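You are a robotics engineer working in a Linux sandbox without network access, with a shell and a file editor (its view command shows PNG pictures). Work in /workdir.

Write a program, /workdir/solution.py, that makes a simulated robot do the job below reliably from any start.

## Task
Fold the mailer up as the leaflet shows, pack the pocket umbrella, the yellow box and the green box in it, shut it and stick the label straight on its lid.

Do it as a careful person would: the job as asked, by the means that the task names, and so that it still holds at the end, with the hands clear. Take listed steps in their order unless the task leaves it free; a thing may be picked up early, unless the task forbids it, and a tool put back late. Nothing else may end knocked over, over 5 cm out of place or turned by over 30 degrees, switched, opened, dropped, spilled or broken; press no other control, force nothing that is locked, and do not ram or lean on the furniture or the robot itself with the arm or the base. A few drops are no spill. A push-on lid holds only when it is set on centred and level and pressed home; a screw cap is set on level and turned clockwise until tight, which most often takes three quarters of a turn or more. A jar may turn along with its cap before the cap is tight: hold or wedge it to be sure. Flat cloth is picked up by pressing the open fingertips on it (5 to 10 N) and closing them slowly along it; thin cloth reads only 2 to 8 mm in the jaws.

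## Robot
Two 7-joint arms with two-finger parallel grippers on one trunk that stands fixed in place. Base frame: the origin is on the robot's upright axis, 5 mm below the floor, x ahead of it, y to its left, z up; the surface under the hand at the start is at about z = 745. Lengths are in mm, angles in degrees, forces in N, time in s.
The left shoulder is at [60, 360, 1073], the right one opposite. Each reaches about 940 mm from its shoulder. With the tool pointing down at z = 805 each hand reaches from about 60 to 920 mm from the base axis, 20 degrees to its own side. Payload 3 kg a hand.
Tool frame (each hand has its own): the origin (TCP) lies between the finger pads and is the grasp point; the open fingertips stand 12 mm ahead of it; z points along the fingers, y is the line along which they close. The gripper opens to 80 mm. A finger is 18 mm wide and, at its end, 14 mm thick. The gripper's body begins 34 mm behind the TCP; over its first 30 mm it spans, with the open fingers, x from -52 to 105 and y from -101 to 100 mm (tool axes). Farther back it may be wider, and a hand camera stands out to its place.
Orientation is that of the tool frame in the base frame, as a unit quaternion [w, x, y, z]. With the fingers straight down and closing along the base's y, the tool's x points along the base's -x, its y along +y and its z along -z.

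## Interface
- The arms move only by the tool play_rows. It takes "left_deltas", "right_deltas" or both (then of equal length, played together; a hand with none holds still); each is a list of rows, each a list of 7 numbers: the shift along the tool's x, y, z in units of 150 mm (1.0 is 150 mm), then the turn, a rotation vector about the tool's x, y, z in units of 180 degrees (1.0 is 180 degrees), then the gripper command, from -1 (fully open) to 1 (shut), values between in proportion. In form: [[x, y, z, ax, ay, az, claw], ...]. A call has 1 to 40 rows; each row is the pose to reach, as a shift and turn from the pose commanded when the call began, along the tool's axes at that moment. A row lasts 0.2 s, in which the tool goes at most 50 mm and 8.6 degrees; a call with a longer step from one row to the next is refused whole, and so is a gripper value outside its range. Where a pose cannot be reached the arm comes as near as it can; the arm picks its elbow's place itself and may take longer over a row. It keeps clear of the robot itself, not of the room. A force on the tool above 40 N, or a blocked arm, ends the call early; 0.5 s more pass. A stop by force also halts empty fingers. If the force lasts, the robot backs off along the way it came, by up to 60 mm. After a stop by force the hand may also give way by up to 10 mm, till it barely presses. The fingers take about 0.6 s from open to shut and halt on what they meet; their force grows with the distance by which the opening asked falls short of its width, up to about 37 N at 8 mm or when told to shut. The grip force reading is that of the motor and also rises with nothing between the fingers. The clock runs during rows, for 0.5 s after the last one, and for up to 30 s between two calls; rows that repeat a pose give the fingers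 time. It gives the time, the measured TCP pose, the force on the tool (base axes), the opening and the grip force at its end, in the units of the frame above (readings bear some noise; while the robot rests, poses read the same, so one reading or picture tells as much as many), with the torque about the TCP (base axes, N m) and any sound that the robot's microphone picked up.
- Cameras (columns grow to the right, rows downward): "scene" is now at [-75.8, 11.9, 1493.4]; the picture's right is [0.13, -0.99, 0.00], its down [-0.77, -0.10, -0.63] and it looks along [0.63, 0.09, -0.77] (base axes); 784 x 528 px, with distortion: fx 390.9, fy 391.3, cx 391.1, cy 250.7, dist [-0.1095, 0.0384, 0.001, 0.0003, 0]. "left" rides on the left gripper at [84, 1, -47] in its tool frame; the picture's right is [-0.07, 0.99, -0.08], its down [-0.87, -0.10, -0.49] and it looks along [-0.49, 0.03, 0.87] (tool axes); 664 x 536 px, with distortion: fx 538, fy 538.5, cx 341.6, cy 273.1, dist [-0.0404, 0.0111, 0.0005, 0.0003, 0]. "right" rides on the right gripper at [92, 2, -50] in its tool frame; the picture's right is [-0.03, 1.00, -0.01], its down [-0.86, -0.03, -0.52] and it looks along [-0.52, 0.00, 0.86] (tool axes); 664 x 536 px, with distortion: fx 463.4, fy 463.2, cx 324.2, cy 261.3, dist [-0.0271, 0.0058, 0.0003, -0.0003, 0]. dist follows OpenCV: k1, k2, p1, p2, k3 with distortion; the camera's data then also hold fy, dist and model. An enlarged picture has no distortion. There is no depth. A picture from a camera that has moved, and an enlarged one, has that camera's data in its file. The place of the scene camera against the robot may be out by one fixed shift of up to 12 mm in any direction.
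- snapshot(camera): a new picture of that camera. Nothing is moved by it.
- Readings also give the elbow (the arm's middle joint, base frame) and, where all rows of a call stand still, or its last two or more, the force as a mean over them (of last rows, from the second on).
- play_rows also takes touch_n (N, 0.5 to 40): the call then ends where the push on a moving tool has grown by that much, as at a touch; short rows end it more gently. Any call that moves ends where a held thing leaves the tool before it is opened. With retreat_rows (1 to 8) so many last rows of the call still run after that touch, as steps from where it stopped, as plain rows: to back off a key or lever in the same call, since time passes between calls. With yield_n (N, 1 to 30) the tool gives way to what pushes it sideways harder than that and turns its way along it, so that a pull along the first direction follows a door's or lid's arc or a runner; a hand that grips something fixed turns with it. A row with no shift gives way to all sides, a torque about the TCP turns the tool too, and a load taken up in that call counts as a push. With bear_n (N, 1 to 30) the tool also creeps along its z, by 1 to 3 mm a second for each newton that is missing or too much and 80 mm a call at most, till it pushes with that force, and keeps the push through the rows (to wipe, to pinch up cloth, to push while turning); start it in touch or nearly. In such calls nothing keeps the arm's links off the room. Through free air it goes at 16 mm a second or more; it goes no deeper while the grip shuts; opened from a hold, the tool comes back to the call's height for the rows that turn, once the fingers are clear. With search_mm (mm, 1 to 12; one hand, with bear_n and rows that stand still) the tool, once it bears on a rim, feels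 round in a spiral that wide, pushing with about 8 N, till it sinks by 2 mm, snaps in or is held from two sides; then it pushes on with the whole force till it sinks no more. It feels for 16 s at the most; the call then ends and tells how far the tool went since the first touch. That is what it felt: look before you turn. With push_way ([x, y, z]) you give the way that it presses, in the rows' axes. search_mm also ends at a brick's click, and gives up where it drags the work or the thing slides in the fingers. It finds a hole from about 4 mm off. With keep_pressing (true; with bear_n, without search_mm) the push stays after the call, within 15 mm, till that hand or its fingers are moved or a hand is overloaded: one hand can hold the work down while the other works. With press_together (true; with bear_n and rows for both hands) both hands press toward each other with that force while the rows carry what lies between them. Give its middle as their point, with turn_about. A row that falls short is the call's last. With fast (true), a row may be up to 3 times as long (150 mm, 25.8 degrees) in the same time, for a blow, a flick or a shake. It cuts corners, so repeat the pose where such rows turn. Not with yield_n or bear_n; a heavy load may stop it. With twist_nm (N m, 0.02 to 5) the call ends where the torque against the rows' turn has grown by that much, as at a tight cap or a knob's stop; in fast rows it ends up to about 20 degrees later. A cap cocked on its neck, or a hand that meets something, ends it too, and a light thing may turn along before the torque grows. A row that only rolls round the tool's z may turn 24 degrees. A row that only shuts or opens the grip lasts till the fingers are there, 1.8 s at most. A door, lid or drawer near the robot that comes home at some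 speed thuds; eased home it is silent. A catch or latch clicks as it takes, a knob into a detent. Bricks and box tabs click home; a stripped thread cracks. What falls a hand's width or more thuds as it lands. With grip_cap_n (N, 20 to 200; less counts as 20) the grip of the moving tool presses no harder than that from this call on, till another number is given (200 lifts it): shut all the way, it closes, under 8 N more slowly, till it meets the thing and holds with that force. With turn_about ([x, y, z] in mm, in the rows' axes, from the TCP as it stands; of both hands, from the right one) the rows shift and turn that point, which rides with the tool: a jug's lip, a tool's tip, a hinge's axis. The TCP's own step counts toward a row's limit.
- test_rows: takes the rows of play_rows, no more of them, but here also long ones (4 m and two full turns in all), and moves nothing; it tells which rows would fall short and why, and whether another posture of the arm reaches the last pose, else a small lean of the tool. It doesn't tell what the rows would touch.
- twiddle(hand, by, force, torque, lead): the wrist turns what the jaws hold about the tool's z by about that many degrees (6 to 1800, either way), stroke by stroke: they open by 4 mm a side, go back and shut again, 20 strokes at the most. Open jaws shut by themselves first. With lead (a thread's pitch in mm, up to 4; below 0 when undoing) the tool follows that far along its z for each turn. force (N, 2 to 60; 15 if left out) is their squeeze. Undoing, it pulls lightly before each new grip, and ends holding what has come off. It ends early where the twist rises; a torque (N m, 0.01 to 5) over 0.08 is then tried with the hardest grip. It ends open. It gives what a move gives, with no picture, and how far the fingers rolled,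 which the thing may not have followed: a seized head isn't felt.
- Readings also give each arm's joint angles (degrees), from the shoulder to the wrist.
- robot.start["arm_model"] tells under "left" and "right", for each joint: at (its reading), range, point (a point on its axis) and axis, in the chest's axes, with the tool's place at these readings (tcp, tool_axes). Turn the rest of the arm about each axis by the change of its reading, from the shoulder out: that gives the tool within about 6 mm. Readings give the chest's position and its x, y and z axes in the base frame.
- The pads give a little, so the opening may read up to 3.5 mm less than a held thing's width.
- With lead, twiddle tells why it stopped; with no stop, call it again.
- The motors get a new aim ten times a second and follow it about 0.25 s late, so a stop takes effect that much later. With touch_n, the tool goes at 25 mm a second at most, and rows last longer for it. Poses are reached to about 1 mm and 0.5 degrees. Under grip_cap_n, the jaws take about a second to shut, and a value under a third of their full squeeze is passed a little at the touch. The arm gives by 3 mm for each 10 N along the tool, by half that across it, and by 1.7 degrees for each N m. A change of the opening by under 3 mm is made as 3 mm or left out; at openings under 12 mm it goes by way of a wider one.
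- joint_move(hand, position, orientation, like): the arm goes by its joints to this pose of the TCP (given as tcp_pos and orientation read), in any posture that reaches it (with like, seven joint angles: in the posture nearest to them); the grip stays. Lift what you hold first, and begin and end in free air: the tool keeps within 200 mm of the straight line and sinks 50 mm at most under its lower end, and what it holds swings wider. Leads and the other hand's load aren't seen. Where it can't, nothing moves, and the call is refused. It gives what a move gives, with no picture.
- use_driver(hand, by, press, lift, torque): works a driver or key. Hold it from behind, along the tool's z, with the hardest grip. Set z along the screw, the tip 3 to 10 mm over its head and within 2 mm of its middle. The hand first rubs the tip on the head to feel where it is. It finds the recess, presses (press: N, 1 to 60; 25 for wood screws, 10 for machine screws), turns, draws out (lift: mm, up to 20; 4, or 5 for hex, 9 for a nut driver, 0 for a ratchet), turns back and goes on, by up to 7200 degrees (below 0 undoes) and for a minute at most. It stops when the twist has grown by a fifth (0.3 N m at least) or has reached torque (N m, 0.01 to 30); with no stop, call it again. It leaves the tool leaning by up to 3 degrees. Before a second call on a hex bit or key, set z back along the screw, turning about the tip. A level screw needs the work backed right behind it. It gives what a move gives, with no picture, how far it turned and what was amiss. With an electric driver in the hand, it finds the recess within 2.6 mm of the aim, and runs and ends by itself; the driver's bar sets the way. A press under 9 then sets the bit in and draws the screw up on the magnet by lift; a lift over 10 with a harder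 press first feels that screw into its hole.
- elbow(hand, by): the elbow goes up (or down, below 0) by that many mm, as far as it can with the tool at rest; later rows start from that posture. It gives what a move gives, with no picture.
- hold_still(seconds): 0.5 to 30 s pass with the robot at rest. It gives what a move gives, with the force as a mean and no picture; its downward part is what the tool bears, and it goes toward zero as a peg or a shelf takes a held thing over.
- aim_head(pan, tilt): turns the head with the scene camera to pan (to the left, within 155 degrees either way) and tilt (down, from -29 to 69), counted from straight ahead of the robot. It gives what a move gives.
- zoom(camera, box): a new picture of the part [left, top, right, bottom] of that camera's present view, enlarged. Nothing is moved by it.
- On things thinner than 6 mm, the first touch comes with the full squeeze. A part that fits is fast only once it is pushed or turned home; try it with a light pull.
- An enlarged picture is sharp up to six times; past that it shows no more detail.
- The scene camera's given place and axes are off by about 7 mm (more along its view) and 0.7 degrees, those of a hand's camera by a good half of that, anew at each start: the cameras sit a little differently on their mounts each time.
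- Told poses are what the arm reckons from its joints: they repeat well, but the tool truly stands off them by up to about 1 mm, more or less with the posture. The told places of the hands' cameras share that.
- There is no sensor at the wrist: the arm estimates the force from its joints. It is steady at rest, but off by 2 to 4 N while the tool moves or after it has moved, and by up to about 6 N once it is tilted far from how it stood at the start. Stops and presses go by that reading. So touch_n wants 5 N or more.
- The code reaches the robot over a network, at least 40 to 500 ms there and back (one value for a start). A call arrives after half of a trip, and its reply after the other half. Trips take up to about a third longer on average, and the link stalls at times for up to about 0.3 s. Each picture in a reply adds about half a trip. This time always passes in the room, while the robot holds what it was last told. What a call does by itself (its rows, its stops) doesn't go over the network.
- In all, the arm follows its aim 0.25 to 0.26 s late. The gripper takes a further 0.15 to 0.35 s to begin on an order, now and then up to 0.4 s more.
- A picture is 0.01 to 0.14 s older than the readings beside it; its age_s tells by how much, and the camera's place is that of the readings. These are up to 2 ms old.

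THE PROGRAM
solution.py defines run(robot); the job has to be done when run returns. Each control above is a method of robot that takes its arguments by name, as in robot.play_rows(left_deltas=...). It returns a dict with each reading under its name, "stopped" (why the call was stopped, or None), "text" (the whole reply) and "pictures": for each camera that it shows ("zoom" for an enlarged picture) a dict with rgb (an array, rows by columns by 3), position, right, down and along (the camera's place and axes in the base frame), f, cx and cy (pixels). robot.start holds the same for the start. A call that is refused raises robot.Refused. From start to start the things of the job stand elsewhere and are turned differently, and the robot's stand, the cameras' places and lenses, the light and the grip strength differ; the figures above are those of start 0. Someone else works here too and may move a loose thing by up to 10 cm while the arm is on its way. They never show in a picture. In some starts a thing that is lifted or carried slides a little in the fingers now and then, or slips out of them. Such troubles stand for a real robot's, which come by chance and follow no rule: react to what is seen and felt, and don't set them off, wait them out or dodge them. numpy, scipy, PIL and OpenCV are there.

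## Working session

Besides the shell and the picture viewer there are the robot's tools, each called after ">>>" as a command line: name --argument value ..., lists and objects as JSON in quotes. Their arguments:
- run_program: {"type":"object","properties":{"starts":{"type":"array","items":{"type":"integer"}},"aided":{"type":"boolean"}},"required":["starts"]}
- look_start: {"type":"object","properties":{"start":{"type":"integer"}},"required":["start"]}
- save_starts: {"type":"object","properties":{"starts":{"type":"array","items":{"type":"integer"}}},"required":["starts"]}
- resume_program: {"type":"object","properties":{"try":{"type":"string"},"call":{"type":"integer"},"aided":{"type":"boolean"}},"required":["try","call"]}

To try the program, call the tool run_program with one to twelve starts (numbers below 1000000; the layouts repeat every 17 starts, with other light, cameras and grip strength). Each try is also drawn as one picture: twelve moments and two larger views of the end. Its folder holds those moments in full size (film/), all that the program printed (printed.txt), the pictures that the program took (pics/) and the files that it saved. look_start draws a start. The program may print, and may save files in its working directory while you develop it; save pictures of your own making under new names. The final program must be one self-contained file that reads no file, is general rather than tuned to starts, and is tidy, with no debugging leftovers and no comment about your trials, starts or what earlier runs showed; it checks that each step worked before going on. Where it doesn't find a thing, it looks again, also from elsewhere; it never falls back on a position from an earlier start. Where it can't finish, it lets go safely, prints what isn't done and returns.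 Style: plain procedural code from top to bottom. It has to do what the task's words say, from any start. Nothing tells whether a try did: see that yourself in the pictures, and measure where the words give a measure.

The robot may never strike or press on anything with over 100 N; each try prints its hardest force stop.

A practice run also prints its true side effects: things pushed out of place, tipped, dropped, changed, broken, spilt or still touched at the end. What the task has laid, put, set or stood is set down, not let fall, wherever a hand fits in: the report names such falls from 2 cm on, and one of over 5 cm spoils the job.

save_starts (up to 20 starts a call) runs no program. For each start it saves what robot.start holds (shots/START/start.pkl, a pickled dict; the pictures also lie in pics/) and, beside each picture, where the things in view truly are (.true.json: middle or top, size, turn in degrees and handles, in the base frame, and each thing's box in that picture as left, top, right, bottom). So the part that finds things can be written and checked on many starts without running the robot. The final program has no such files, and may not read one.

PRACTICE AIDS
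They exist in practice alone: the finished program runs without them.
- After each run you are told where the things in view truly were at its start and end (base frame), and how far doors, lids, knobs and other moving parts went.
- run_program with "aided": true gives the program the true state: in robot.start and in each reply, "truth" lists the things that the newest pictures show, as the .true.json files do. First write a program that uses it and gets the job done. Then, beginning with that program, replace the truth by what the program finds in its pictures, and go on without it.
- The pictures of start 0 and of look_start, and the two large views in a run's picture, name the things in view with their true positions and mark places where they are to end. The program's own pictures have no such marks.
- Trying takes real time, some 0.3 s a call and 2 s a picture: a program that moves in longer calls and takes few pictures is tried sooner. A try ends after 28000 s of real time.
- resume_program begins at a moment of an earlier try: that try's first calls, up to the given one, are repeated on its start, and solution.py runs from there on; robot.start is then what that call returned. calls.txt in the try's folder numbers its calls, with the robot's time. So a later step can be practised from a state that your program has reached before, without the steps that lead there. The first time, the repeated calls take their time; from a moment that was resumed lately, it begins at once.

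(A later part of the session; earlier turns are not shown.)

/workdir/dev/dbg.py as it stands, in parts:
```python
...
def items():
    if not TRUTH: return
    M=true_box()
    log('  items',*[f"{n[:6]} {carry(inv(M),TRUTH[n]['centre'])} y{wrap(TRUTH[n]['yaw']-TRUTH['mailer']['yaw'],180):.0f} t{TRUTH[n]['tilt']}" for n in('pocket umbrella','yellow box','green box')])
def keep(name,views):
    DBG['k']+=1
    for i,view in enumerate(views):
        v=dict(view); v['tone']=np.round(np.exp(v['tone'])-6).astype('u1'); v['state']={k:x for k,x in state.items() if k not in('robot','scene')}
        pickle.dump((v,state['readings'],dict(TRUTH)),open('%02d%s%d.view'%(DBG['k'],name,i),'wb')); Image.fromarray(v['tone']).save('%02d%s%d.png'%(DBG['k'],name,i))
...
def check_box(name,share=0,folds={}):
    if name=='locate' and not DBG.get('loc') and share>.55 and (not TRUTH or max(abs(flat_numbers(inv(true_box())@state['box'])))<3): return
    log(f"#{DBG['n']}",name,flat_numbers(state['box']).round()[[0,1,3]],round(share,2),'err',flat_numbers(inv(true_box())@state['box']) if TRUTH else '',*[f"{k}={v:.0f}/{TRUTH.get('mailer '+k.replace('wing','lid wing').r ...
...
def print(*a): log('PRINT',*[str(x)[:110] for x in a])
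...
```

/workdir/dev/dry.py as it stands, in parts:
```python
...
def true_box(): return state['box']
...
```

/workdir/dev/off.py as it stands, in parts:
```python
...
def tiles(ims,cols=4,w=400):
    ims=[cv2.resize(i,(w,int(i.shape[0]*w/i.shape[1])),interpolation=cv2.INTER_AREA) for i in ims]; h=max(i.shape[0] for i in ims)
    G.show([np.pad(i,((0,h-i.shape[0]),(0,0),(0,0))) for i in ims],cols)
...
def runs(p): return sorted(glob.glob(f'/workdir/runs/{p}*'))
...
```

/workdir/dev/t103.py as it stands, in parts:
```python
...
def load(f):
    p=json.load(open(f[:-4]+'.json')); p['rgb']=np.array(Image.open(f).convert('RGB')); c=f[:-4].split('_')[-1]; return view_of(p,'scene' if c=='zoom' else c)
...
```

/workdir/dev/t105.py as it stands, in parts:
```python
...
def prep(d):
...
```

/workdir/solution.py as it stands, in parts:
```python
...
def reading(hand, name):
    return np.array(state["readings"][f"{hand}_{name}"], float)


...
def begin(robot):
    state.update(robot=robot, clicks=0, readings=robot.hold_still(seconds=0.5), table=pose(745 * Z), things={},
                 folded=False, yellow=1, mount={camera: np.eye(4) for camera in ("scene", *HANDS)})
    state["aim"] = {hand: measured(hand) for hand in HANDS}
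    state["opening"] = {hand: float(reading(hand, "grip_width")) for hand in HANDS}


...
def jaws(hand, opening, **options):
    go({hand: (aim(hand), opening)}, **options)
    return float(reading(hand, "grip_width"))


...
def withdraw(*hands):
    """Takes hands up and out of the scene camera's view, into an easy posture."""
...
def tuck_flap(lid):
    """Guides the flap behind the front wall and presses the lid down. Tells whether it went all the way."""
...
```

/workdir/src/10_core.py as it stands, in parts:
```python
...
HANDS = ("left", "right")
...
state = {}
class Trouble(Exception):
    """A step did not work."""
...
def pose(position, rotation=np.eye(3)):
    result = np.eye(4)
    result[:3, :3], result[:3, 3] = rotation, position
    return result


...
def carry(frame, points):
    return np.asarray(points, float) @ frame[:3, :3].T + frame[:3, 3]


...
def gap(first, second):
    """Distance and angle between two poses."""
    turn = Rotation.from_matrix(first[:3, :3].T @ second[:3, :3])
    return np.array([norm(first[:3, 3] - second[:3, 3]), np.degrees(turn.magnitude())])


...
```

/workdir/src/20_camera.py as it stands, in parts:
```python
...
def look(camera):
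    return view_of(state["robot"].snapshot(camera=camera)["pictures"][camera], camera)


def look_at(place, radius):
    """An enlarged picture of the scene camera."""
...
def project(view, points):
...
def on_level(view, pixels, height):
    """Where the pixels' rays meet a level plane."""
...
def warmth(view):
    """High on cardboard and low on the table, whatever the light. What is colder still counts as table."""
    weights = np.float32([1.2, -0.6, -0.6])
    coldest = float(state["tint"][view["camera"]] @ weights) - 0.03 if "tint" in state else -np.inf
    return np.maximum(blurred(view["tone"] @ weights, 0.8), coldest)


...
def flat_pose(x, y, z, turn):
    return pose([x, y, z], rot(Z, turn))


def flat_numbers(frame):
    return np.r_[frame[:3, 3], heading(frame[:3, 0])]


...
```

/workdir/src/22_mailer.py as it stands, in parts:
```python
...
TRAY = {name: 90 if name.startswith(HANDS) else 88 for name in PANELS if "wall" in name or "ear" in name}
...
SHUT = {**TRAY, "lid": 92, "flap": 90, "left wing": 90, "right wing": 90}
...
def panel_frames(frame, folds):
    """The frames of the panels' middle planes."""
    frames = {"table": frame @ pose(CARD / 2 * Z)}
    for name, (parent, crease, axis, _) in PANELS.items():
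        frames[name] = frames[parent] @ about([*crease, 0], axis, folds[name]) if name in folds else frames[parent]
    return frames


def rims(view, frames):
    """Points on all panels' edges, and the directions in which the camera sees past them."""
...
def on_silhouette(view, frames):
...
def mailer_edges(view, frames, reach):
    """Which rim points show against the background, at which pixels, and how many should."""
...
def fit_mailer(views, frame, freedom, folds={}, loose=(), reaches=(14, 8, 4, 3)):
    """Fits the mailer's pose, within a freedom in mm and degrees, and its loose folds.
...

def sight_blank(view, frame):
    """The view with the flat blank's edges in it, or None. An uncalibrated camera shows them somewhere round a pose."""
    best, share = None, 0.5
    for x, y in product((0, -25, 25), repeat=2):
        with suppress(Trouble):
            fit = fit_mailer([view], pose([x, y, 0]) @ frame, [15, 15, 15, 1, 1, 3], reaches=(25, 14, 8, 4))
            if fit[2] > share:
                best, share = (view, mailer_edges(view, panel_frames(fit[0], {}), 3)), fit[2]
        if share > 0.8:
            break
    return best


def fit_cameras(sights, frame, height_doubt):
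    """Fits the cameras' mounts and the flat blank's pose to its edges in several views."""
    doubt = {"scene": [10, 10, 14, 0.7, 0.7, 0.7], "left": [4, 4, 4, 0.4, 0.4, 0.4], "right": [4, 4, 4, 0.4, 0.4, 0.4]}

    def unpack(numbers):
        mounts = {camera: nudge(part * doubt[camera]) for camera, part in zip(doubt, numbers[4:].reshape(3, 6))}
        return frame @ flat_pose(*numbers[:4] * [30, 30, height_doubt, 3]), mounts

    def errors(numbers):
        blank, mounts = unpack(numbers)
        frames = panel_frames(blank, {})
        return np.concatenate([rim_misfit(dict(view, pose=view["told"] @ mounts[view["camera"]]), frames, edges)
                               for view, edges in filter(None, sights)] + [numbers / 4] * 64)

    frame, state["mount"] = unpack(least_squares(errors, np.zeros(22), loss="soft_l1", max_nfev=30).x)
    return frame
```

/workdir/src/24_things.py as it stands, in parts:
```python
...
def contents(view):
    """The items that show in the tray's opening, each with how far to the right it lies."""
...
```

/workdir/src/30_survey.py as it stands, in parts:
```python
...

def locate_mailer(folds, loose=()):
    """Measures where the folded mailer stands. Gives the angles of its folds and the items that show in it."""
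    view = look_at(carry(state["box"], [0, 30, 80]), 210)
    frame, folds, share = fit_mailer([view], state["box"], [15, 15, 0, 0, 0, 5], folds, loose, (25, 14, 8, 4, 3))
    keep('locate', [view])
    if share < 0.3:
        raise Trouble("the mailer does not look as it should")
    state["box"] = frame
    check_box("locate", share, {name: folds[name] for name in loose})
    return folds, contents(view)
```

View /workdir/pics/ends163.png

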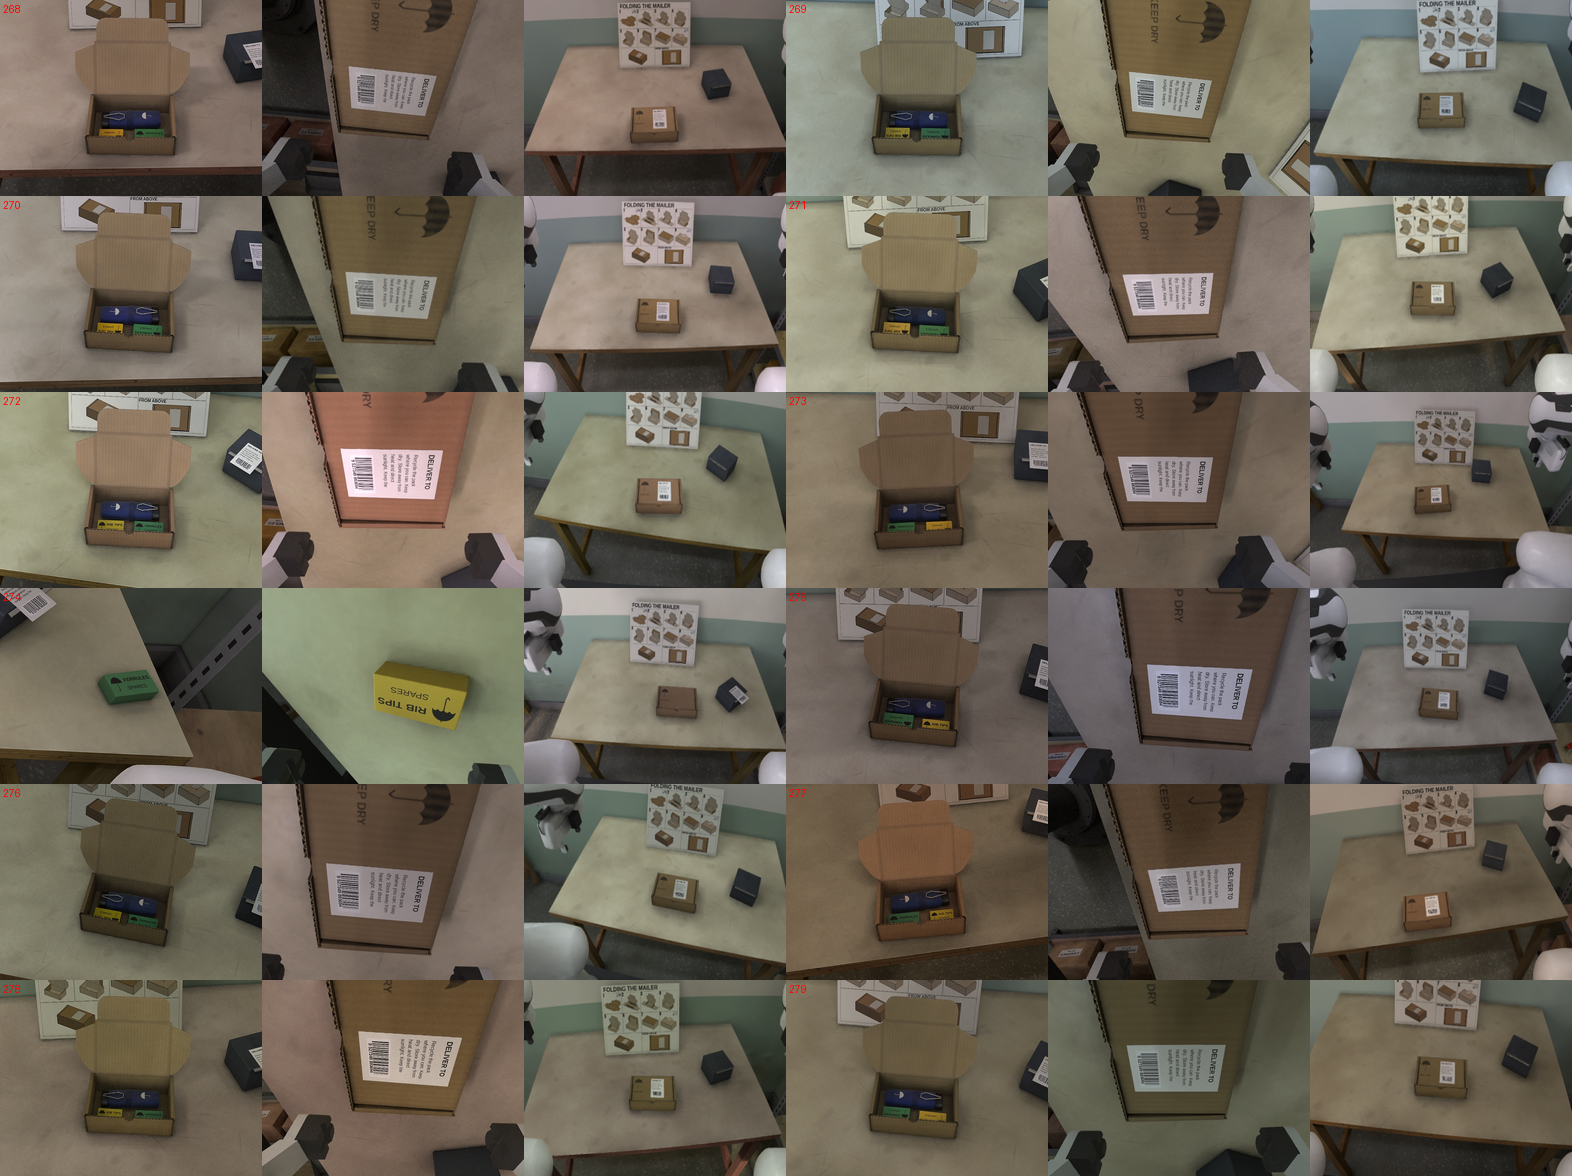

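View /workdir/pics/v.png

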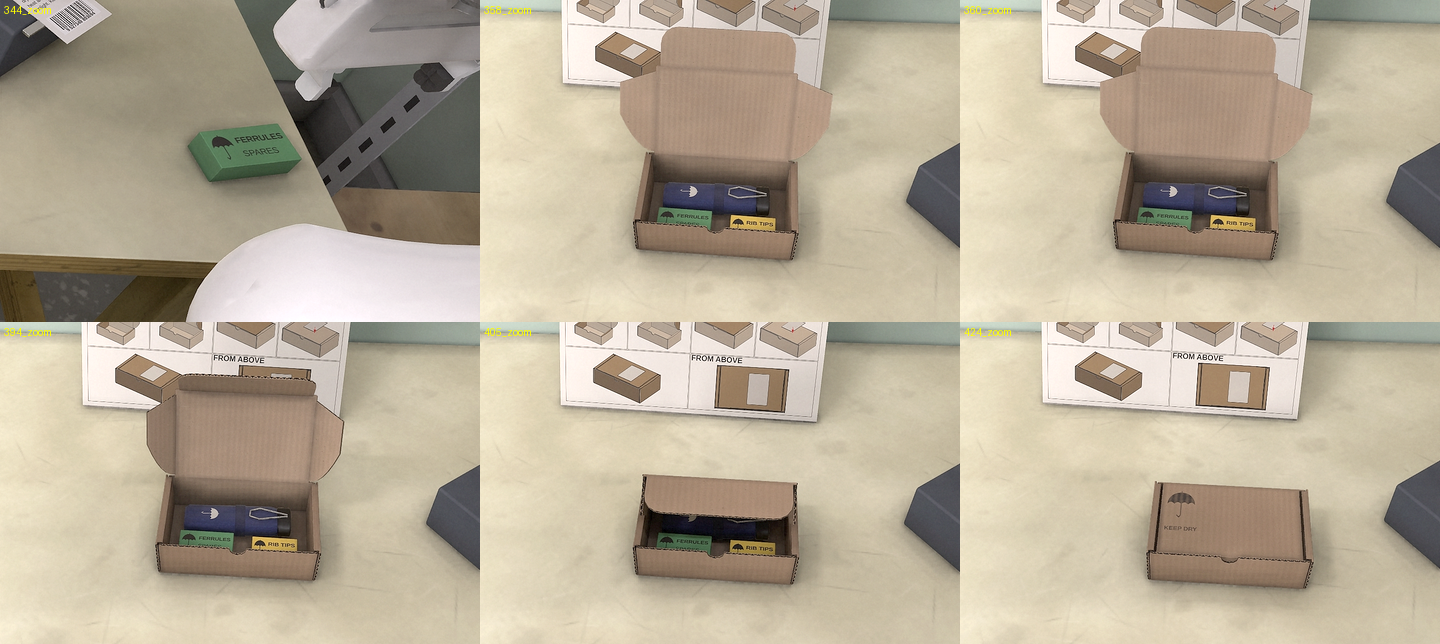

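```bash
cd /workdir && cat > dev/t110.py <<'E'
exec(open('/workdir/dev/t105.py').read().split("if __name__")[0])
d=runs('163_start274')[0]; prep(d); print(state['tint'],state['table'][2,3]); ims=[]
def draw(v,B,folds):
    w=warmth(v); im=cv2.cvtColor((np.clip((w-w.min())/.6,0,1)*255).astype('u1'),cv2.COLOR_GRAY2RGB); fr=panel_frames(B,folds); p,o=rims(v,fr)
    for q in project(v,p[on_silhouette(v,fr)]): cv2.circle(im,tuple(map(int,q)),2,(255,0,0),-1)
    for q in mailer_edges(v,fr,14)[1]: cv2.circle(im,tuple(map(int,q)),2,(0,255,0),-1)
    ims.append(im)
B=flat_pose(512,-42,state['table'][2,3],-91)
for nm,folds,loose in(('358',{**TRAY,'lid':-15},['lid']),('360',{**TRAY,'lid':-25},['lid']),('394',{**TRAY,"flap": 57, "left wing": 50, "right wing": 50,'lid':-30},['lid']),('405',{**SHUT,'lid':45,'flap':57},['lid']),('424',SHUT,[])):
    v=load(f'{d}/pics/{nm}_zoom.png'); B0=B
    B,f,s=fit_mailer([v],B,[15,15,0,0,0,5],folds,loose,(25,14,8,4,3)); print(nm,flat_numbers(B),round(f['lid']),round(s,2))
    if nm>'400': draw(v,B,f)
B,f,s=fit_mailer([v],flat_pose(512,-42,state['table'][2,3],-91),[15,15,0,0,0,5],folds,loose,(4,3)); print(flat_numbers(B),s); draw(v,B,f)
tiles(ims,3,520)
E
python3 dev/t110.py; cat src/80_label.py
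```

```text
{'scene': array([ 0.09,  0.04, -0.13], dtype=float32), 'left': array([ 0.03,  0.09, -0.12], dtype=float32), 'right': array([ 0.15,  0.02, -0.16], dtype=float32)} 747.0
358 [527.95   1.65 747.   -92.11] -24 0.73
360 [527.94   1.91 747.   -92.19] -24 0.76
394 [528.71   0.03 747.   -91.06] -24 0.7
405 [523.42  -0.18 747.   -91.53] 46 0.59
424 [512.92   1.1  747.   -91.33] 92 0.19
[511.91 -41.73 747.   -91.34] 0.5524861878453039


# ---------------------------------------------------------------- the label

LABEL_SPOT = pose([25, 0, 60])
# Rows of lean, out, height. The left hand reaches across the lid, so it has to stand steeper.
LAYING = {"right": [(52, 5, 32), (52, 10, 23), (52, 13, 15), (52, 40, 17), (52, 75, 60)],
          "left": [(39, -2, 35), (34, 6, 24), (29, 11, 15), (29, 40, 17), (29, 75, 60)]}


def on_label(hand, lean, out=16, height=0):
    """The pinch on the label's free corner from the hand's own side, in the label's frame."""
    return tip(leaning(270, SIDE[hand] * lean), np.array([SIDE[hand] * out, -38, height]))


def peel_label():
    """Lifts the label off the feeder, and tells with which hand."""
    withdraw(*HANDS)
    feeder = find("label feeder")
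    views = [look_at(feeder[0][:3, 3] + 60 * Z, 130)]
    label = label_on_feeder(views, feeder)[0]
    hand = min(HANDS, key=lambda hand: strain(hand, wrist(label @ on_label(hand, 58))) - 20 * SIDE[hand])
    swing(hand, above(hand, label @ pose(-20 * Y, leaning(270)), 120))
    jaws(hand, 80)
    label, share = label_on_feeder(views + [look(hand)], feeder)
    check_label(label, share)
    if share < 0.3:
        raise Trouble("the label was not found on its feeder")
    grasp = label @ on_label(hand, 58)
    glide(hand, [(up(back(grasp, 45), 60), 30), back(grasp, 45) @ pose(-8 * SIDE[hand] * Y)])
    move(hand, grasp, 5)
    jaws(hand, 0, grip_cap_n=200)
    move(hand, up(grasp, 50), 4)
    move(hand, up(grasp, 100), 10)
    return hand


def fetch_label():
    """Brings the label over the lid. Tells which hand holds it, and how that hand is set off from its planned pinch."""
    for attempt in range(3):
        hand = peel_label()
        move(hand, [state["box"] @ LABEL_SPOT @ on_label(hand, 52, 5, height) for height in (110, 60)], 25)
        ready(OTHER[hand], 360, [(at(OTHER[hand], 85 - 25 * SIDE[hand], 0, 150, 360, 22), 80)])
        planned = about(-38 * Y, X, 4) @ up(on_label(hand, 94), 2)
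        view = look(OTHER[hand])
        label, share = fit_label([view], aim(hand) @ inv(planned), [5, 5, 0, 5])
        keep('held', [view]); log('held', round(share, 2), flat_numbers(planned @ inv(aim(hand)) @ label))
        if share > 0.25:
            return hand, inv(label @ planned) @ aim(hand)
    raise Trouble("the label did not come along")


def dab(hand, tool):
    move(hand, up(tool, 9))
    feel(hand, tool, 8)


def lay_label():
    """One hand lowers the label's edge on the lid, and the other pins it there while the first lets go."""
    hand, offset = fetch_label()
    other, side, spot = OTHER[hand], SIDE[hand], state["box"] @ LABEL_SPOT
    path = [spot @ on_label(hand, *key) @ offset for key in LAYING[hand]]
    pinning = spot @ tip(leaning(270 - 90 * side, 10 - 32 * side), np.array([-25 * side, 15, 0]), 0, 8)
    move(hand, path[:3], 3)
    glide(other, (up(pinning, 30), 0))
    dab(other, pinning)
    bear(other, 12)
    jaws(hand, 10)
    move(hand, path[3], 4)
    glide(hand, [path[4], at(hand, 230, -60, 170)])
    withdraw(hand)
    glide(other, [up(pinning, 30), at(other, 0, 0, 170, 360)])


def label_on_lid():
    """The label's pose, seen from above by the left hand."""
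    glide("left", (at("left", 0, 0, 170, 360), 80))
    view = look("left")
    label, share = fit_label([view], state["box"] @ LABEL_SPOT, [10, 10, 0, 5])
    keep('laid', [view]); check_label(label, share)
    if share < 0.5:
        raise Trouble("the label does not lie on the lid")
    return label


def press_label():
    withdraw("right")
    label = label_on_lid()
    jaws("left", 0)
    for u in (-20, 0, 20):
        for v in (0, -31, 31):
            dab("left", label @ tip(leaning(180), np.array([u, v, 0])))
            move("left", up(aim("left"), 12))
    skew = gap(label_on_lid(), state["box"])[1]
    withdraw(*HANDS)
    if skew > 5:
        raise Trouble(f"the label sits {skew:.0f} degrees askew")
```

View /workdir/pics/v.png

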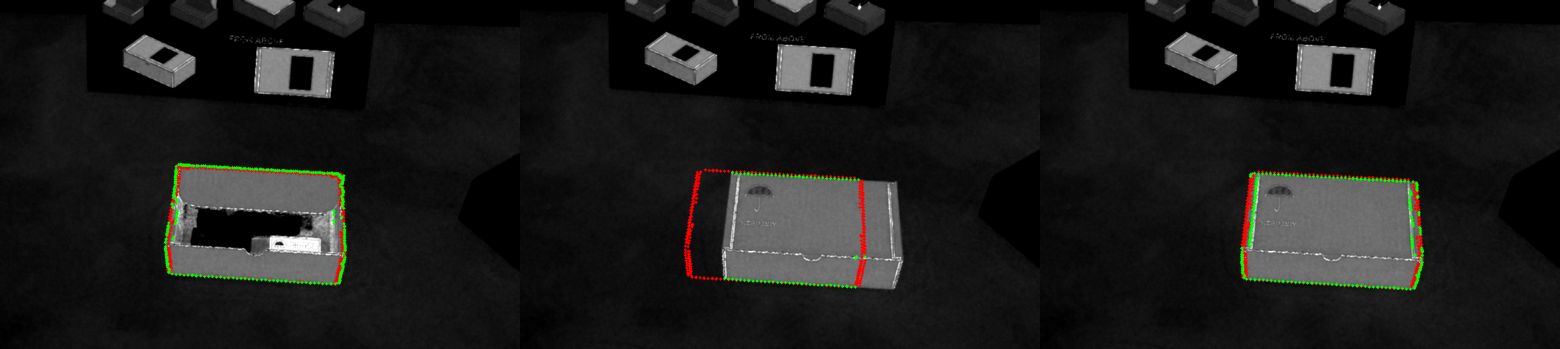

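```bash
cd /workdir && python3 - <<'E'
p='src/22_mailer.py'; t=open(p).read()
a=t.index('def sight_blank'); b=t.index('def fit_cameras')
t=t[:a]+'''def search_round(view, frame, freedom, offsets, enough, folds={}, loose=()):
    """Fits the mailer from places round a pose, the nearest first, till the share that fits is enough."""
    fits = [(frame, folds, 0)]
    for x, y in sorted(product(offsets, repeat=2), key=norm):
        with suppress(Trouble):
            fits.append(fit_mailer([view], pose([x, y, 0]) @ frame, freedom, folds, loose, (25, 14, 8, 4, 3)))
        if fits[-1][2] > enough:
            break
    return max(fits, key=lambda fit: fit[2])


def sight_blank(view, frame):
    """The view with the flat blank's edges in it, or None. An uncalibrated camera shows them somewhere round a pose."""
    frame, _, share = search_round(view, frame, [15, 15, 15, 1, 1, 3], (-25, 0, 25), 0.8)
    return (view, mailer_edges(view, panel_frames(frame, {}), 3)) if share > 0.5 else None


'''+t[b:]
open(p,'w').write(t)
E
cat > dev/t111.py <<'E'
exec(open('/workdir/dev/t105.py').read().split("if __name__")[0])
D=[d for d in runs('163')+runs('162')+runs('157')+runs('147') if 'labelled' in open(d+'/printed.txt').read() or d.endswith('274')]
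ST=(({**TRAY,'lid':-25},['lid']),({**TRAY,"flap": 57, "left wing": 50, "right wing": 50,'lid':-25},['lid']),({**SHUT,'lid':45,'flap':57},['lid']),(SHUT,[]))
def one(d):
    prep(d); n=int(d.split('start')[1]); P=sorted(glob.glob(d+'/pics/*zoom.png')); V=[load(f) for f in (P[-4:] if n==274 else P[-6:-2])]; z=state['table'][2,3]
    c=on_level(V[0],np.array(V[0]['tone'].shape[1::-1])/2,z+80)[0]; B=flat_pose(c[0]-30,c[1],z,-90); good=[]; bad=[]; mv=[]; err=[]; rg=np.random.default_rng(n); t0=time.time()
    for v,(folds,loose) in zip(V,ST):
        B0=B; B,f,s=search_round(v,B,[15,15,0,0,0,5],range(-80,81,40),.45,folds,loose); good.append(s); mv.append(flat_numbers(inv(B0)@B)[:2]); b=[0]
        for sh in((38,0),(-38,0),(0,38),(0,-38)):
            F,_,s=fit_mailer([v],B@pose([*sh,0]),[15,15,0,0,0,5],folds,loose,(25,14,8,4,3))
            if gap(F,B)[0]>3: b.append(s)
        bad.append(max(b))
    return np.r_[n,good,bad,np.ravel(mv[1:]),(time.time()-t0)/20]
if __name__=='__main__':
    cv2.setNumThreads(1)
    with Pool(2) as p: r=np.array(p.map(one,D))
    np.save('dev/r111.npy',r); print(len(r),r.mean(0),r.min(0),r.max(0),sep='\n'); print(r[np.argsort(-abs(r[:,13]))][:6]); print(np.sort(r[:,1:5],0)[:5]); print(np.sort(r[:,5:9],0)[-5:])
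E
time python3 dev/t111.py
```

```text
37
[261.51   0.73   0.7    0.65   0.54   0.4    0.39   0.44   0.4    1.45   0.43   0.2   -5.6    1.03   0.73   0.31]
[241.     0.68   0.64   0.55   0.49   0.28   0.28   0.32   0.31  -0.61  -0.75  -3.5   -7.96  -1.23 -10.39   0.28]
[279.     0.77   0.76   0.76   0.57   0.48   0.47   0.65   0.46   3.64   1.6    2.61  -3.07  41.87   2.6    0.34]
[[274.     0.76   0.7    0.59   0.55   0.44   0.43   0.36   0.4    1.86   0.84   0.29  -5.29  41.87 -10.39   0.33]
 [241.     0.68   0.67   0.64   0.55   0.42   0.45   0.61   0.41   1.47   1.26  -2.9   -5.62   2.35   1.34   0.3 ]
 [264.     0.7    0.67   0.63   0.52   0.41   0.33   0.57   0.33   1.8   -0.26  -1.16  -5.11   1.8   -0.04   0.34]
 [258.     0.68   0.68   0.55   0.56   0.39   0.4    0.46   0.38   0.5   -0.17  -3.5   -5.77   1.69   1.88   0.3 ]
 [253.     0.73   0.72   0.72   0.54   0.36   0.4    0.46   0.42   1.13  -0.65   1.31  -5.41  -1.23   0.76   0.29]
 [273.     0.75   0.72   0.68   0.54   0.37   0.35   0.55   0.44   1.68   0.86   0.42  -4.82  -1.11   2.45   0.31]]
[[0.68 0.64 0.55 0.49]
 [0.68 0.65 0.57 0.51]
 [0.69 0.66 0.57 0.51]
 [0.69 0.67 0.58 0.51]
 [0.7  0.67 0.58 0.52]]
[[0.45 0.45 0.55 0.45]
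 [0.46 0.45 0.57 0.45]
 [0.46 0.45 0.58 0.45]
 [0.47 0.46 0.61 0.46]
 [0.48 0.47 0.65 0.46]]
real	2m45.148s
user	5m9.537s
sys	0m9.640s
```

```bash
cd /workdir && python3 - <<'E'
p='src/22_mailer.py'; t=open(p).read()
a=t.index('def search_round'); b=t.index('def sight_blank')
t=t[:a]+'''def search_round(view, frame, freedom, offsets, enough, folds={}, loose=()):
    """Fits the mailer from places round a pose till the share is enough. A farther place has to fit clearly better."""
    best = frame, folds, 0
    for x, y in sorted(product(offsets, repeat=2), key=norm):
        with suppress(Trouble):
            fit = fit_mailer([view], pose([x, y, 0]) @ frame, freedom, folds, loose, (25, 14, 8, 4, 3))
            if fit[2] > best[2] + 0.05:
                best = fit
        if best[2] > enough:
            break
    return best


'''+t[b:]
open(p,'w').write(t)
p='src/30_survey.py'; t=open(p).read()
a=t.index('def locate_mailer')
t=t[:a]+'''def locate_mailer(folds, loose=()):
    """Measures where the folded mailer stands. Gives the angles of its folds and the items that show in it."""
    for camera in ("scene", *HANDS):
        view = look_at(carry(state["box"], [0, 30, 80]), 210) if camera == "scene" else look(camera)
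        frame, angles, share = search_round(view, state["box"], [15, 15, 0, 0, 0, 5], range(-80, 81, 40), 0.6, folds, loose)
        keep('locate', [view])
        if share > 0.35:
            state["box"] = frame
            check_box("locate", share, {name: angles[name] for name in loose})
            return angles, contents(view)
    raise Trouble("the mailer does not look as it should")
'''
open(p,'w').write(t)
E
sed -n 20,35p dev/dbg.py; sed -n 117,125p dev/dbg.py; grep -n zoom runs/163_start274/calls.txt | tail -3
```

```text
def begin(robot):
    _begin(Spy(robot)); note(robot.start)
    for h in HANDS:
        if reading(h,'finger_force')>8: state['opening'][h]=0
_go=go; RANGE=np.array(pickle.load(open('/workdir/shots/0/start.pkl','rb'))['arm_model']['right']['range'])
def go(paths,*a,**k):
    goal={h:(p[-1] if isinstance(p,list) else p) for h,p in paths.items()}; goal={h:(g[0] if isinstance(g,tuple) else g) for h,g in goal.items()}
    s=_go(paths,*a,**k); r=state['readings']; f=sys._getframe(1)
    while f.f_code.co_name in('move','glide','jaws','both'): f=f.f_back
    extra=[l[-170:] for l in DBG['text'].split('\n') if not l.startswith(('heard: click','time_s','left_','right_','left joints','right joints','chest','head','stop'))]
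    for h in paths:
        q=reading(h,'joint angles'); m=np.minimum(q-RANGE[:,0],RANGE[:,1]-q)
        if m.min()<4 and DBG.get('lim')!=(f.f_code.co_name,h,m.argmin()): DBG['lim']=(f.f_code.co_name,h,m.argmin()); LOG.write(f"<{DBG['n']} {f.f_code.co_name} {h[0]}j{m.argmin()+1}={q[m.argmin()]:.0f}> ")
    if (DBG['verbose'] and f.f_code.co_name not in('bear',)) or extra or (s and 'touch_n' not in k):
        log(f" #{DBG['n']} {f.f_code.co_name}",*[f"{h[0]} e{gap(measured(h),goal[h])} F{np.round(reading(h,'wrist_force')).astype(int)} g{r[h+'_grip_width']}"+(str(reading(h,'joint angles').astype(int)) if s or DBG.get('q') else '') for h in paths],(s or '').replace('the force on the tool passed its limit','force')[:50],extra or '')
    return s
def adopt(folds={}):
    state['scene']=look('scene'); T=state['box']=true_box(); v=look_at(carry(T,[0,30,80]),260)
    F,_,s=fit_mailer([v],T,[15,15,0,0,0,3],folds,(),(25,14,8,4)); state['mount']['scene']=inv(v['told'])@T@inv(F)@v['told']
348:348 773.5 s zoom
359:359 809.6 s zoom
377:377 855.8 s zoom
```

```bash
cd /workdir && cat > dev/e37.py <<'E'
def run(robot):
    global go
    begin(robot); DBG.update(verbose=True); state['box']=flat_pose(523.42,-.18,747,-91.53); state['table']=pose(747*Z); g=go
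    def go(p,*a,**k):
        s=_go(p,*a,**k); state['robot'].snapshot(camera='scene'); f=sys._getframe(1)
        while f.f_code.co_name not in('tuck_flap','run'): f=f.f_back
        log(f.f_lineno,list(p),flat_numbers(true_box()),*[reading(h,'wrist_force') for h in HANDS],(s or '')[:20]); return s
    tuck_flap(44); withdraw(*HANDS); jaws('left',50)
E
dev/mk e37; grep -n 'def tuck_flap' solution.py
```

```text
1592:def tuck_flap(lid):
```

>>> resume_program --try "163_start274" --call 359 --aided true

```text
start 274: the program ran to its end; ended at 865 s after 36 calls; force stops 0; side effects: none; picture: runs/164_start274/film.png
truly, at the start (base frame, mm): mailer middle [541.0, -32.0, 748.0], turned 103.0 degrees; pocket umbrella middle [609.0, 430.0, 760.0], turned -65.0 degrees; mailer inside top [537.0, -33.0, 750.0], turned 103.0 degrees; yellow box middle [541.0, 294.0, 758.0], turned 149.0 degrees; green box middle [438.0, -290.0, 758.0], turned -79.0 degrees; label middle [534.0, -370.0, 822.0], turned -53.0 degrees; label feeder middle [564.0, -347.0, 784.0], turned -53.0 degrees; mailer right inner wall middle [497.0, 159.0, 748.0], turned to 0.0 degrees (shut 90.0, open 0.0); mailer right wall top middle [504.0, 128.0, 748.0], turned to 0.0 degrees (shut 90.0, open 0.0); mailer left back ear middle [483.0, -176.0, 748.0], turned to 0.0 degrees (shut 90.0, open 0.0); mailer left inner wall middle [586.0, -224.0, 748.0], turned to 0.0 degrees (shut 90.0, open 0.0); mailer left wall top middle [579.0, -193.0, 748.0], turned to 0.0 degrees (shut 90.0, open 0.0); mailer right outer wall middle [511.0, 97.0, 748.0], turned to 0.0 degrees (shut 90.0, open 0.0); mailer left outer wall middle [571.0, -161.0, 748.0], turned to 0.0 degrees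 (shut 90.0, open 0.0); mailer right front ear middle [599.0, 112.0, 748.0], turned to -0.0 degrees (shut 90.0, open 0.0); mailer left lid wing middle [391.0, -184.0, 748.0], turned to 0.0 degrees (shut 90.0, open 0.0)
truly, at the end (base frame, mm): mailer middle [523.0, -1.0, 748.0], turned -91.0 degrees; pocket umbrella middle [548.0, 1.0, 763.0], turned -90.0 degrees; yellow box middle [493.0, -50.0, 761.0], turned -91.0 degrees; label middle [534.0, -370.0, 822.0], turned -53.0 degrees; label feeder middle [564.0, -347.0, 784.0], turned -53.0 degrees
truly, parts that move: mailer right inner wall turns from 90 (shut) to 0 (open) degrees: 0 at the start, 0 to 108 on the way, 89.7 at the end; mailer right wall top turns from 90 (shut) to 0 (open) degrees: 0 at the start, 0 to 99.1 on the way, 89.6 at the end; mailer left back ear turns from 90 (shut) to 0 (open) degrees: 0 at the start, 0 to 157.1 on the way, 89.5 at the end; mailer left inner wall turns from 90 (shut) to 0 (open) degrees: 0 at the start, 0 to 105.5 on the way, 89.8 at the end; mailer left wall top turns from 90 (shut) to 0 (open) degrees: 0 at the start, 0 to 99.2 on the way, 89.5 at the end; mailer right outer wall turns from 90 (shut) to 0 (open) degrees: 0 at the start, 0 to 90.5 on the way, 89.5 at the end; mailer left outer wall turns from 90 (shut) to 0 (open) degrees: 0 at the start, 0 to 90.5 on the way, 89.5 at the end; mailer right front ear turns from 90 (shut) to 0 (open) degrees: -0 at the start, -0 to 160.3 on the way, 89.5 at the end
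```

```bash
cd /workdir && dev/lg; dev/final
```

```text
/workdir/runs/164_start274
1596 ['left'] [523.   0. 747. -91.] [ 2.   2.  -0.7] [-0.2  0.4  2.5] 
1597 ['left'] [520.  -1. 747. -91.] [4.  0.9 0.2] [-0.2  0.3  2.3] 
1598 ['right'] [520.  -1. 747. -91.] [ 3.2  1.4 -0.2] [ 1.9 -0.2  1.3] 
1599 ['right'] [524.  -1. 747. -91.] [ 5.6  0.7 -1.1] [-3.1  0.8  2. ] 
#13 pic 01tuck b=91.0 f=89.4 beL=89.5 feL=89.5 H3L=89.8 wL=87.9 H1L=89.5 H2L=89.5 lid=54.6 flap=116.3 ('at', [1, 1, 1], 0)
1602 ['left', 'right'] [524.  -1. 747. -91.] [5.2 1.3 1.2] [-1.5  1.   0.8] 
#16 pic 02tuck b=91.3 f=89.4 beL=89.6 feL=89.5 H3L=89.8 wL=88.4 H1L=89.5 H2L=89.5 lid=72.3 flap=104.2 ('at', [1, 1, 1], 0)
1604 ['right'] [523.  -1. 747. -91.] [1.9 2.3 1.2] [ 1.8 -0.5  2.3] 
1605 ['left'] [523.  -1. 747. -91.] [0.8 0.3 2.9] [ 2.1 -0.4  2.7] 
1606 ['right'] [523.  -1. 747. -91.] [1.1 0.5 2.3] [ 1.  -1.2  3. ] 
1607 ['right'] [523.  -1. 747. -91.] [ 1.6  0.1 -0.7] [-1.4 -2.  20.2] 
1609 ['right'] [523.  -1. 747. -91.] [ 2.   0.  -1.4] [0.7 0.3 0.2] 
1610 ['left'] [523.  -1. 747. -91.] [ 1.7 -1.8 -2. ] [0.9 1.3 2.9] 
1889 ['left'] [523.  -1. 747. -91.] [-0.1 -0.5 -2.4] [-0.4  1.   1.7] 
1889 ['right'] [523.  -1. 747. -91.] [-0.5 -0.4 -2.7] [ 1.1 -0.3  1.3] 
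1889 ['left'] [523.  -1. 747. -91.] [ 1.2 -0.8 -2.6] [ 0.2 -1.   2.9] 
```

```bash
cd /workdir && sed -n 359,377p runs/163_start274/calls.txt | tr '\n' ';'; echo; grep -v snapshot runs/164_start274/calls.txt | tail -23 | tr '\n' ';'; ls runs/163_start274/film; cat > solution.py <<'E'
def run(robot):
    r=robot.start
    print({k:v for k,v in r.items() if 'wrist_force' in k or 'tcp' in k or 'width' in k or 'angles' in k or k=='stopped'})
    robot.snapshot(camera="scene")
    raise SystemExit
E
```

```text
359 809.6 s zoom;360 813.0 s joint_move;361 816.8 s joint_move;362 819.9 s play_rows;363 822.7 s play_rows;364 825.5 s play_rows;365 830.8 s play_rows;366 833.6 s play_rows;367 835.5 s play_rows;368 837.1 s play_rows;369 838.6 s play_rows;370 840.8 s play_rows;371 843.1 s play_rows;372 845.7 s play_rows;373 847.1 s play_rows;374 848.4 s play_rows;375 850.7 s joint_move;376 855.5 s joint_move;377 855.8 s zoom;
358 809.4 s joint_move;359 809.6 s zoom;360 811.0 s hold_still;361 814.0 s joint_move;362 817.7 s joint_move;363 820.9 s play_rows;365 824.0 s play_rows;367 827.2 s play_rows;369 833.0 s play_rows;372 834.0 s zoom;373 837.1 s play_rows;375 837.8 s zoom;376 840.1 s play_rows;378 842.1 s play_rows;380 844.1 s play_rows;382 846.7 s play_rows;384 849.4 s play_rows;386 852.4 s play_rows;388 854.1 s play_rows;390 855.8 s play_rows;392 858.5 s joint_move;393 862.9 s joint_move;394 864.5 s play_rows;00_0s.png
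01_54s.png
02_73s.png
03_127s.png
04_200s.png
05_264s.png
06_410s.png
07_538s.png
08_613s.png
09_654s.png
10_732s.png
11_866s.png
```

>>> resume_program --try "163_start274" --call 372

```text
start 274: the program ran to its end; ended at 846 s after 1 calls; force stops 0; side effects: none; picture: runs/165_start274/film.png
truly, at the start (base frame, mm): mailer middle [541.0, -32.0, 748.0], turned 103.0 degrees; pocket umbrella middle [609.0, 430.0, 760.0], turned -65.0 degrees; mailer inside top [537.0, -33.0, 750.0], turned 103.0 degrees; yellow box middle [541.0, 294.0, 758.0], turned 149.0 degrees; green box middle [438.0, -290.0, 758.0], turned -79.0 degrees; label middle [534.0, -370.0, 822.0], turned -53.0 degrees; label feeder middle [564.0, -347.0, 784.0], turned -53.0 degrees; mailer right inner wall middle [497.0, 159.0, 748.0], turned to 0.0 degrees (shut 90.0, open 0.0); mailer right wall top middle [504.0, 128.0, 748.0], turned to 0.0 degrees (shut 90.0, open 0.0); mailer left back ear middle [483.0, -176.0, 748.0], turned to 0.0 degrees (shut 90.0, open 0.0); mailer left inner wall middle [586.0, -224.0, 748.0], turned to 0.0 degrees (shut 90.0, open 0.0); mailer left wall top middle [579.0, -193.0, 748.0], turned to 0.0 degrees (shut 90.0, open 0.0); mailer right outer wall middle [511.0, 97.0, 748.0], turned to 0.0 degrees (shut 90.0, open 0.0); mailer left outer wall middle [571.0, -161.0, 748.0], turned to 0.0 degrees (shut 90.0, open 0.0); mailer right front ear middle [599.0, 112.0, 748.0], turned to -0.0 degrees (shut 90.0, open 0.0); mailer left lid wing middle [391.0, -184.0, 748.0], turned to 0.0 degrees (shut 90.0, open 0.0)
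truly, at the end (base frame, mm): mailer middle [512.0, -42.0, 748.0], turned -91.0 degrees; pocket umbrella middle [532.0, -59.0, 763.0], turned -87.0 degrees; yellow box middle [481.0, -102.0, 761.0], turned -85.0 degrees; green box middle [481.0, -35.0, 761.0], turned -85.0 degrees; label middle [534.0, -370.0, 822.0], turned -53.0 degrees; mailer right wall top middle [510.0, -142.0, 807.0], turned to 89.7 degrees (shut 90.0, open 0.0); mailer right front ear middle [476.0, -141.0, 777.0], turned to 89.5 degrees (shut 90.0, open 0.0); mailer right outer wall middle [510.0, -145.0, 778.0], turned to 89.6 degrees (shut 90.0, open 0.0); mailer right lid wing middle [511.0, -135.0, 783.0], turned to 87.8 degrees (shut 90.0, open 0.0); mailer right inner wall middle [510.0, -139.0, 778.0], turned to 90.6 degrees (shut 90.0, open 0.0); mailer left wall top middle [514.0, 58.0, 807.0], turned to 89.4 degrees (shut 90.0, open 0.0); label feeder middle [564.0, -347.0, 784.0], turned -53.0 degrees; mailer left outer wall middle [514.0, 62.0, 778.0], turned to 89.5 degrees (shut 90.0, open 0.0); mailer left inner wall middle [514.0, 54.0, 778.0], turned to 89.9 degrees (shut 90.0, open 0.0); mailer left lid wing middle [514.0, 50.0, 783.0], turned to 88.9 degrees (shut 90.0, open 0.0); mailer lid middle [513.0, -42.0, 804.0], turned to 91.5 degrees (shut 90.0, open 0.0)
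truly, parts that move: mailer right inner wall turns from 90 (shut) to 0 (open) degrees: 0 at the start, 0 to 90.6 on the way, 90.6 at the end; mailer right wall top turns from 90 (shut) to 0 (open) degrees: 0 at the start, 0 to 89.7 on the way, 89.7 at the end; mailer left back ear turns from 90 (shut) to 0 (open) degrees: 0 at the start, 0 to 0 on the way, 0 at the end; mailer left inner wall turns from 90 (shut) to 0 (open) degrees: 0 at the start, 0 to 89.9 on the way, 89.9 at the end; mailer left wall top turns from 90 (shut) to 0 (open) degrees: 0 at the start, 0 to 89.5 on the way, 89.4 at the end; mailer right outer wall turns from 90 (shut) to 0 (open) degrees: 0 at the start, 0 to 89.6 on the way, 89.6 at the end; mailer left outer wall turns from 90 (shut) to 0 (open) degrees: 0 at the start, 0 to 89.5 on the way, 89.5 at the end; mailer right front ear turns from 90 (shut) to 0 (open) degrees: -0 at the start, -0 to 89.5 on the way, 89.5 at the end
{'stopped': None, 'left_tcp_pos': [528.9, 229.7, 897.4], 'left_wrist_force': [0.6, -1.3, -0.9], 'left_grip_width': 66.0, 'left_joint angles': [15.6, 6.3, -0.1, 140.0, 0.0, 33.7, -46.0], 'right_tcp_pos': [457.3, -228.2, 898.1], 'right_wrist_force': [0.9, -0.5, 2.5], 'right_grip_width': 20.1, 'right_joint angles': [-87.2, 13.2, 102.0, 151.9, -24.1, 33.2, 37.0]}
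```

>>> resume_program --try "163_start274" --call 370

```text
start 274: the program ran to its end; ended at 841 s after 1 calls; force stops 0; side effects: um box lid is still touched; picture: runs/166_start274/film.png
truly, at the start (base frame, mm): mailer middle [541.0, -32.0, 748.0], turned 103.0 degrees; pocket umbrella middle [609.0, 430.0, 760.0], turned -65.0 degrees; mailer inside top [537.0, -33.0, 750.0], turned 103.0 degrees; yellow box middle [541.0, 294.0, 758.0], turned 149.0 degrees; green box middle [438.0, -290.0, 758.0], turned -79.0 degrees; label middle [534.0, -370.0, 822.0], turned -53.0 degrees; label feeder middle [564.0, -347.0, 784.0], turned -53.0 degrees; mailer right inner wall middle [497.0, 159.0, 748.0], turned to 0.0 degrees (shut 90.0, open 0.0); mailer right wall top middle [504.0, 128.0, 748.0], turned to 0.0 degrees (shut 90.0, open 0.0); mailer left back ear middle [483.0, -176.0, 748.0], turned to 0.0 degrees (shut 90.0, open 0.0); mailer left inner wall middle [586.0, -224.0, 748.0], turned to 0.0 degrees (shut 90.0, open 0.0); mailer left wall top middle [579.0, -193.0, 748.0], turned to 0.0 degrees (shut 90.0, open 0.0); mailer right outer wall middle [511.0, 97.0, 748.0], turned to 0.0 degrees (shut 90.0, open 0.0); mailer left outer wall middle [571.0, -161.0, 748.0], turned to 0.0 degrees (shut 90.0, open 0.0); mailer right front ear middle [599.0, 112.0, 748.0], turned to -0.0 degrees (shut 90.0, open 0.0); mailer left lid wing middle [391.0, -184.0, 748.0], turned to 0.0 degrees (shut 90.0, open 0.0)
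truly, at the end (base frame, mm): mailer middle [512.0, -42.0, 748.0], turned -91.0 degrees; pocket umbrella middle [532.0, -59.0, 763.0], turned -87.0 degrees; yellow box middle [481.0, -101.0, 761.0], turned -85.0 degrees; green box middle [481.0, -35.0, 761.0], turned -85.0 degrees; label middle [534.0, -370.0, 822.0], turned -53.0 degrees; mailer lid middle [513.0, -42.0, 804.0], turned to 91.5 degrees (shut 90.0, open 0.0); mailer tuck flap middle [454.0, -41.0, 776.0], turned to 88.0 degrees (shut 90.0, open 0.0); mailer front wall middle [450.0, -41.0, 777.0], turned to 89.2 degrees (shut 90.0, open 0.0); mailer left wall top middle [514.0, 58.0, 807.0], turned to 89.4 degrees (shut 90.0, open 0.0); mailer left lid wing middle [515.0, 50.0, 783.0], turned to 88.9 degrees (shut 90.0, open 0.0); mailer left inner wall middle [514.0, 54.0, 778.0], turned to 89.9 degrees (shut 90.0, open 0.0); mailer left outer wall middle [514.0, 62.0, 778.0], turned to 89.5 degrees (shut 90.0, open 0.0); mailer back wall middle [573.0, -43.0, 778.0], turned to 90.7 degrees (shut 90.0, open 0.0); mailer right wall top middle [510.0, -142.0, 807.0], turned to 89.7 degrees (shut 90.0, open 0.0); mailer right inner wall middle [510.0, -139.0, 778.0], turned to 90.6 degrees (shut 90.0, open 0.0); leaflet middle [890.0, 50.0, 880.0], turned -93.0 degrees
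truly, parts that move: mailer right inner wall turns from 90 (shut) to 0 (open) degrees: 0 at the start, 0 to 90.6 on the way, 90.6 at the end; mailer right wall top turns from 90 (shut) to 0 (open) degrees: 0 at the start, 0 to 89.7 on the way, 89.7 at the end; mailer left back ear turns from 90 (shut) to 0 (open) degrees: 0 at the start, 0 to 0 on the way, 0 at the end; mailer left inner wall turns from 90 (shut) to 0 (open) degrees: 0 at the start, 0 to 89.9 on the way, 89.9 at the end; mailer left wall top turns from 90 (shut) to 0 (open) degrees: 0 at the start, 0 to 89.5 on the way, 89.4 at the end; mailer right outer wall turns from 90 (shut) to 0 (open) degrees: 0 at the start, 0 to 89.5 on the way, 89.5 at the end; mailer left outer wall turns from 90 (shut) to 0 (open) degrees: 0 at the start, 0 to 89.5 on the way, 89.5 at the end; mailer right front ear turns from 90 (shut) to 0 (open) degrees: -0 at the start, -0 to -0 on the way, -0 at the end
{'stopped': None, 'left_tcp_pos': [559.6, 32.6, 815.1], 'left_wrist_force': [1.6, 1.0, -1.0], 'left_grip_width': 66.0, 'left_joint angles': [9.6, 34.8, 18.2, 113.9, 37.4, 40.4, -92.8], 'right_tcp_pos': [473.1, -28.8, 821.1], 'right_wrist_force': [-2.0, -3.3, 22.0], 'right_grip_width': 19.4, 'right_joint angles': [1.5, 29.2, 24.4, 139.5, -47.7, -9.2, 31.1]}
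```

```bash
cd /workdir && cp solution.py dev/peek.py; dev/final
```

```text
(no output)
```

```bash
cd /workdir && cp dev/peek.py solution.py && sed -i 's/robot.snapshot(camera="scene")/robot.snapshot(camera="right"); robot.snapshot(camera="left")/' solution.py
```

```text
(no output)
```

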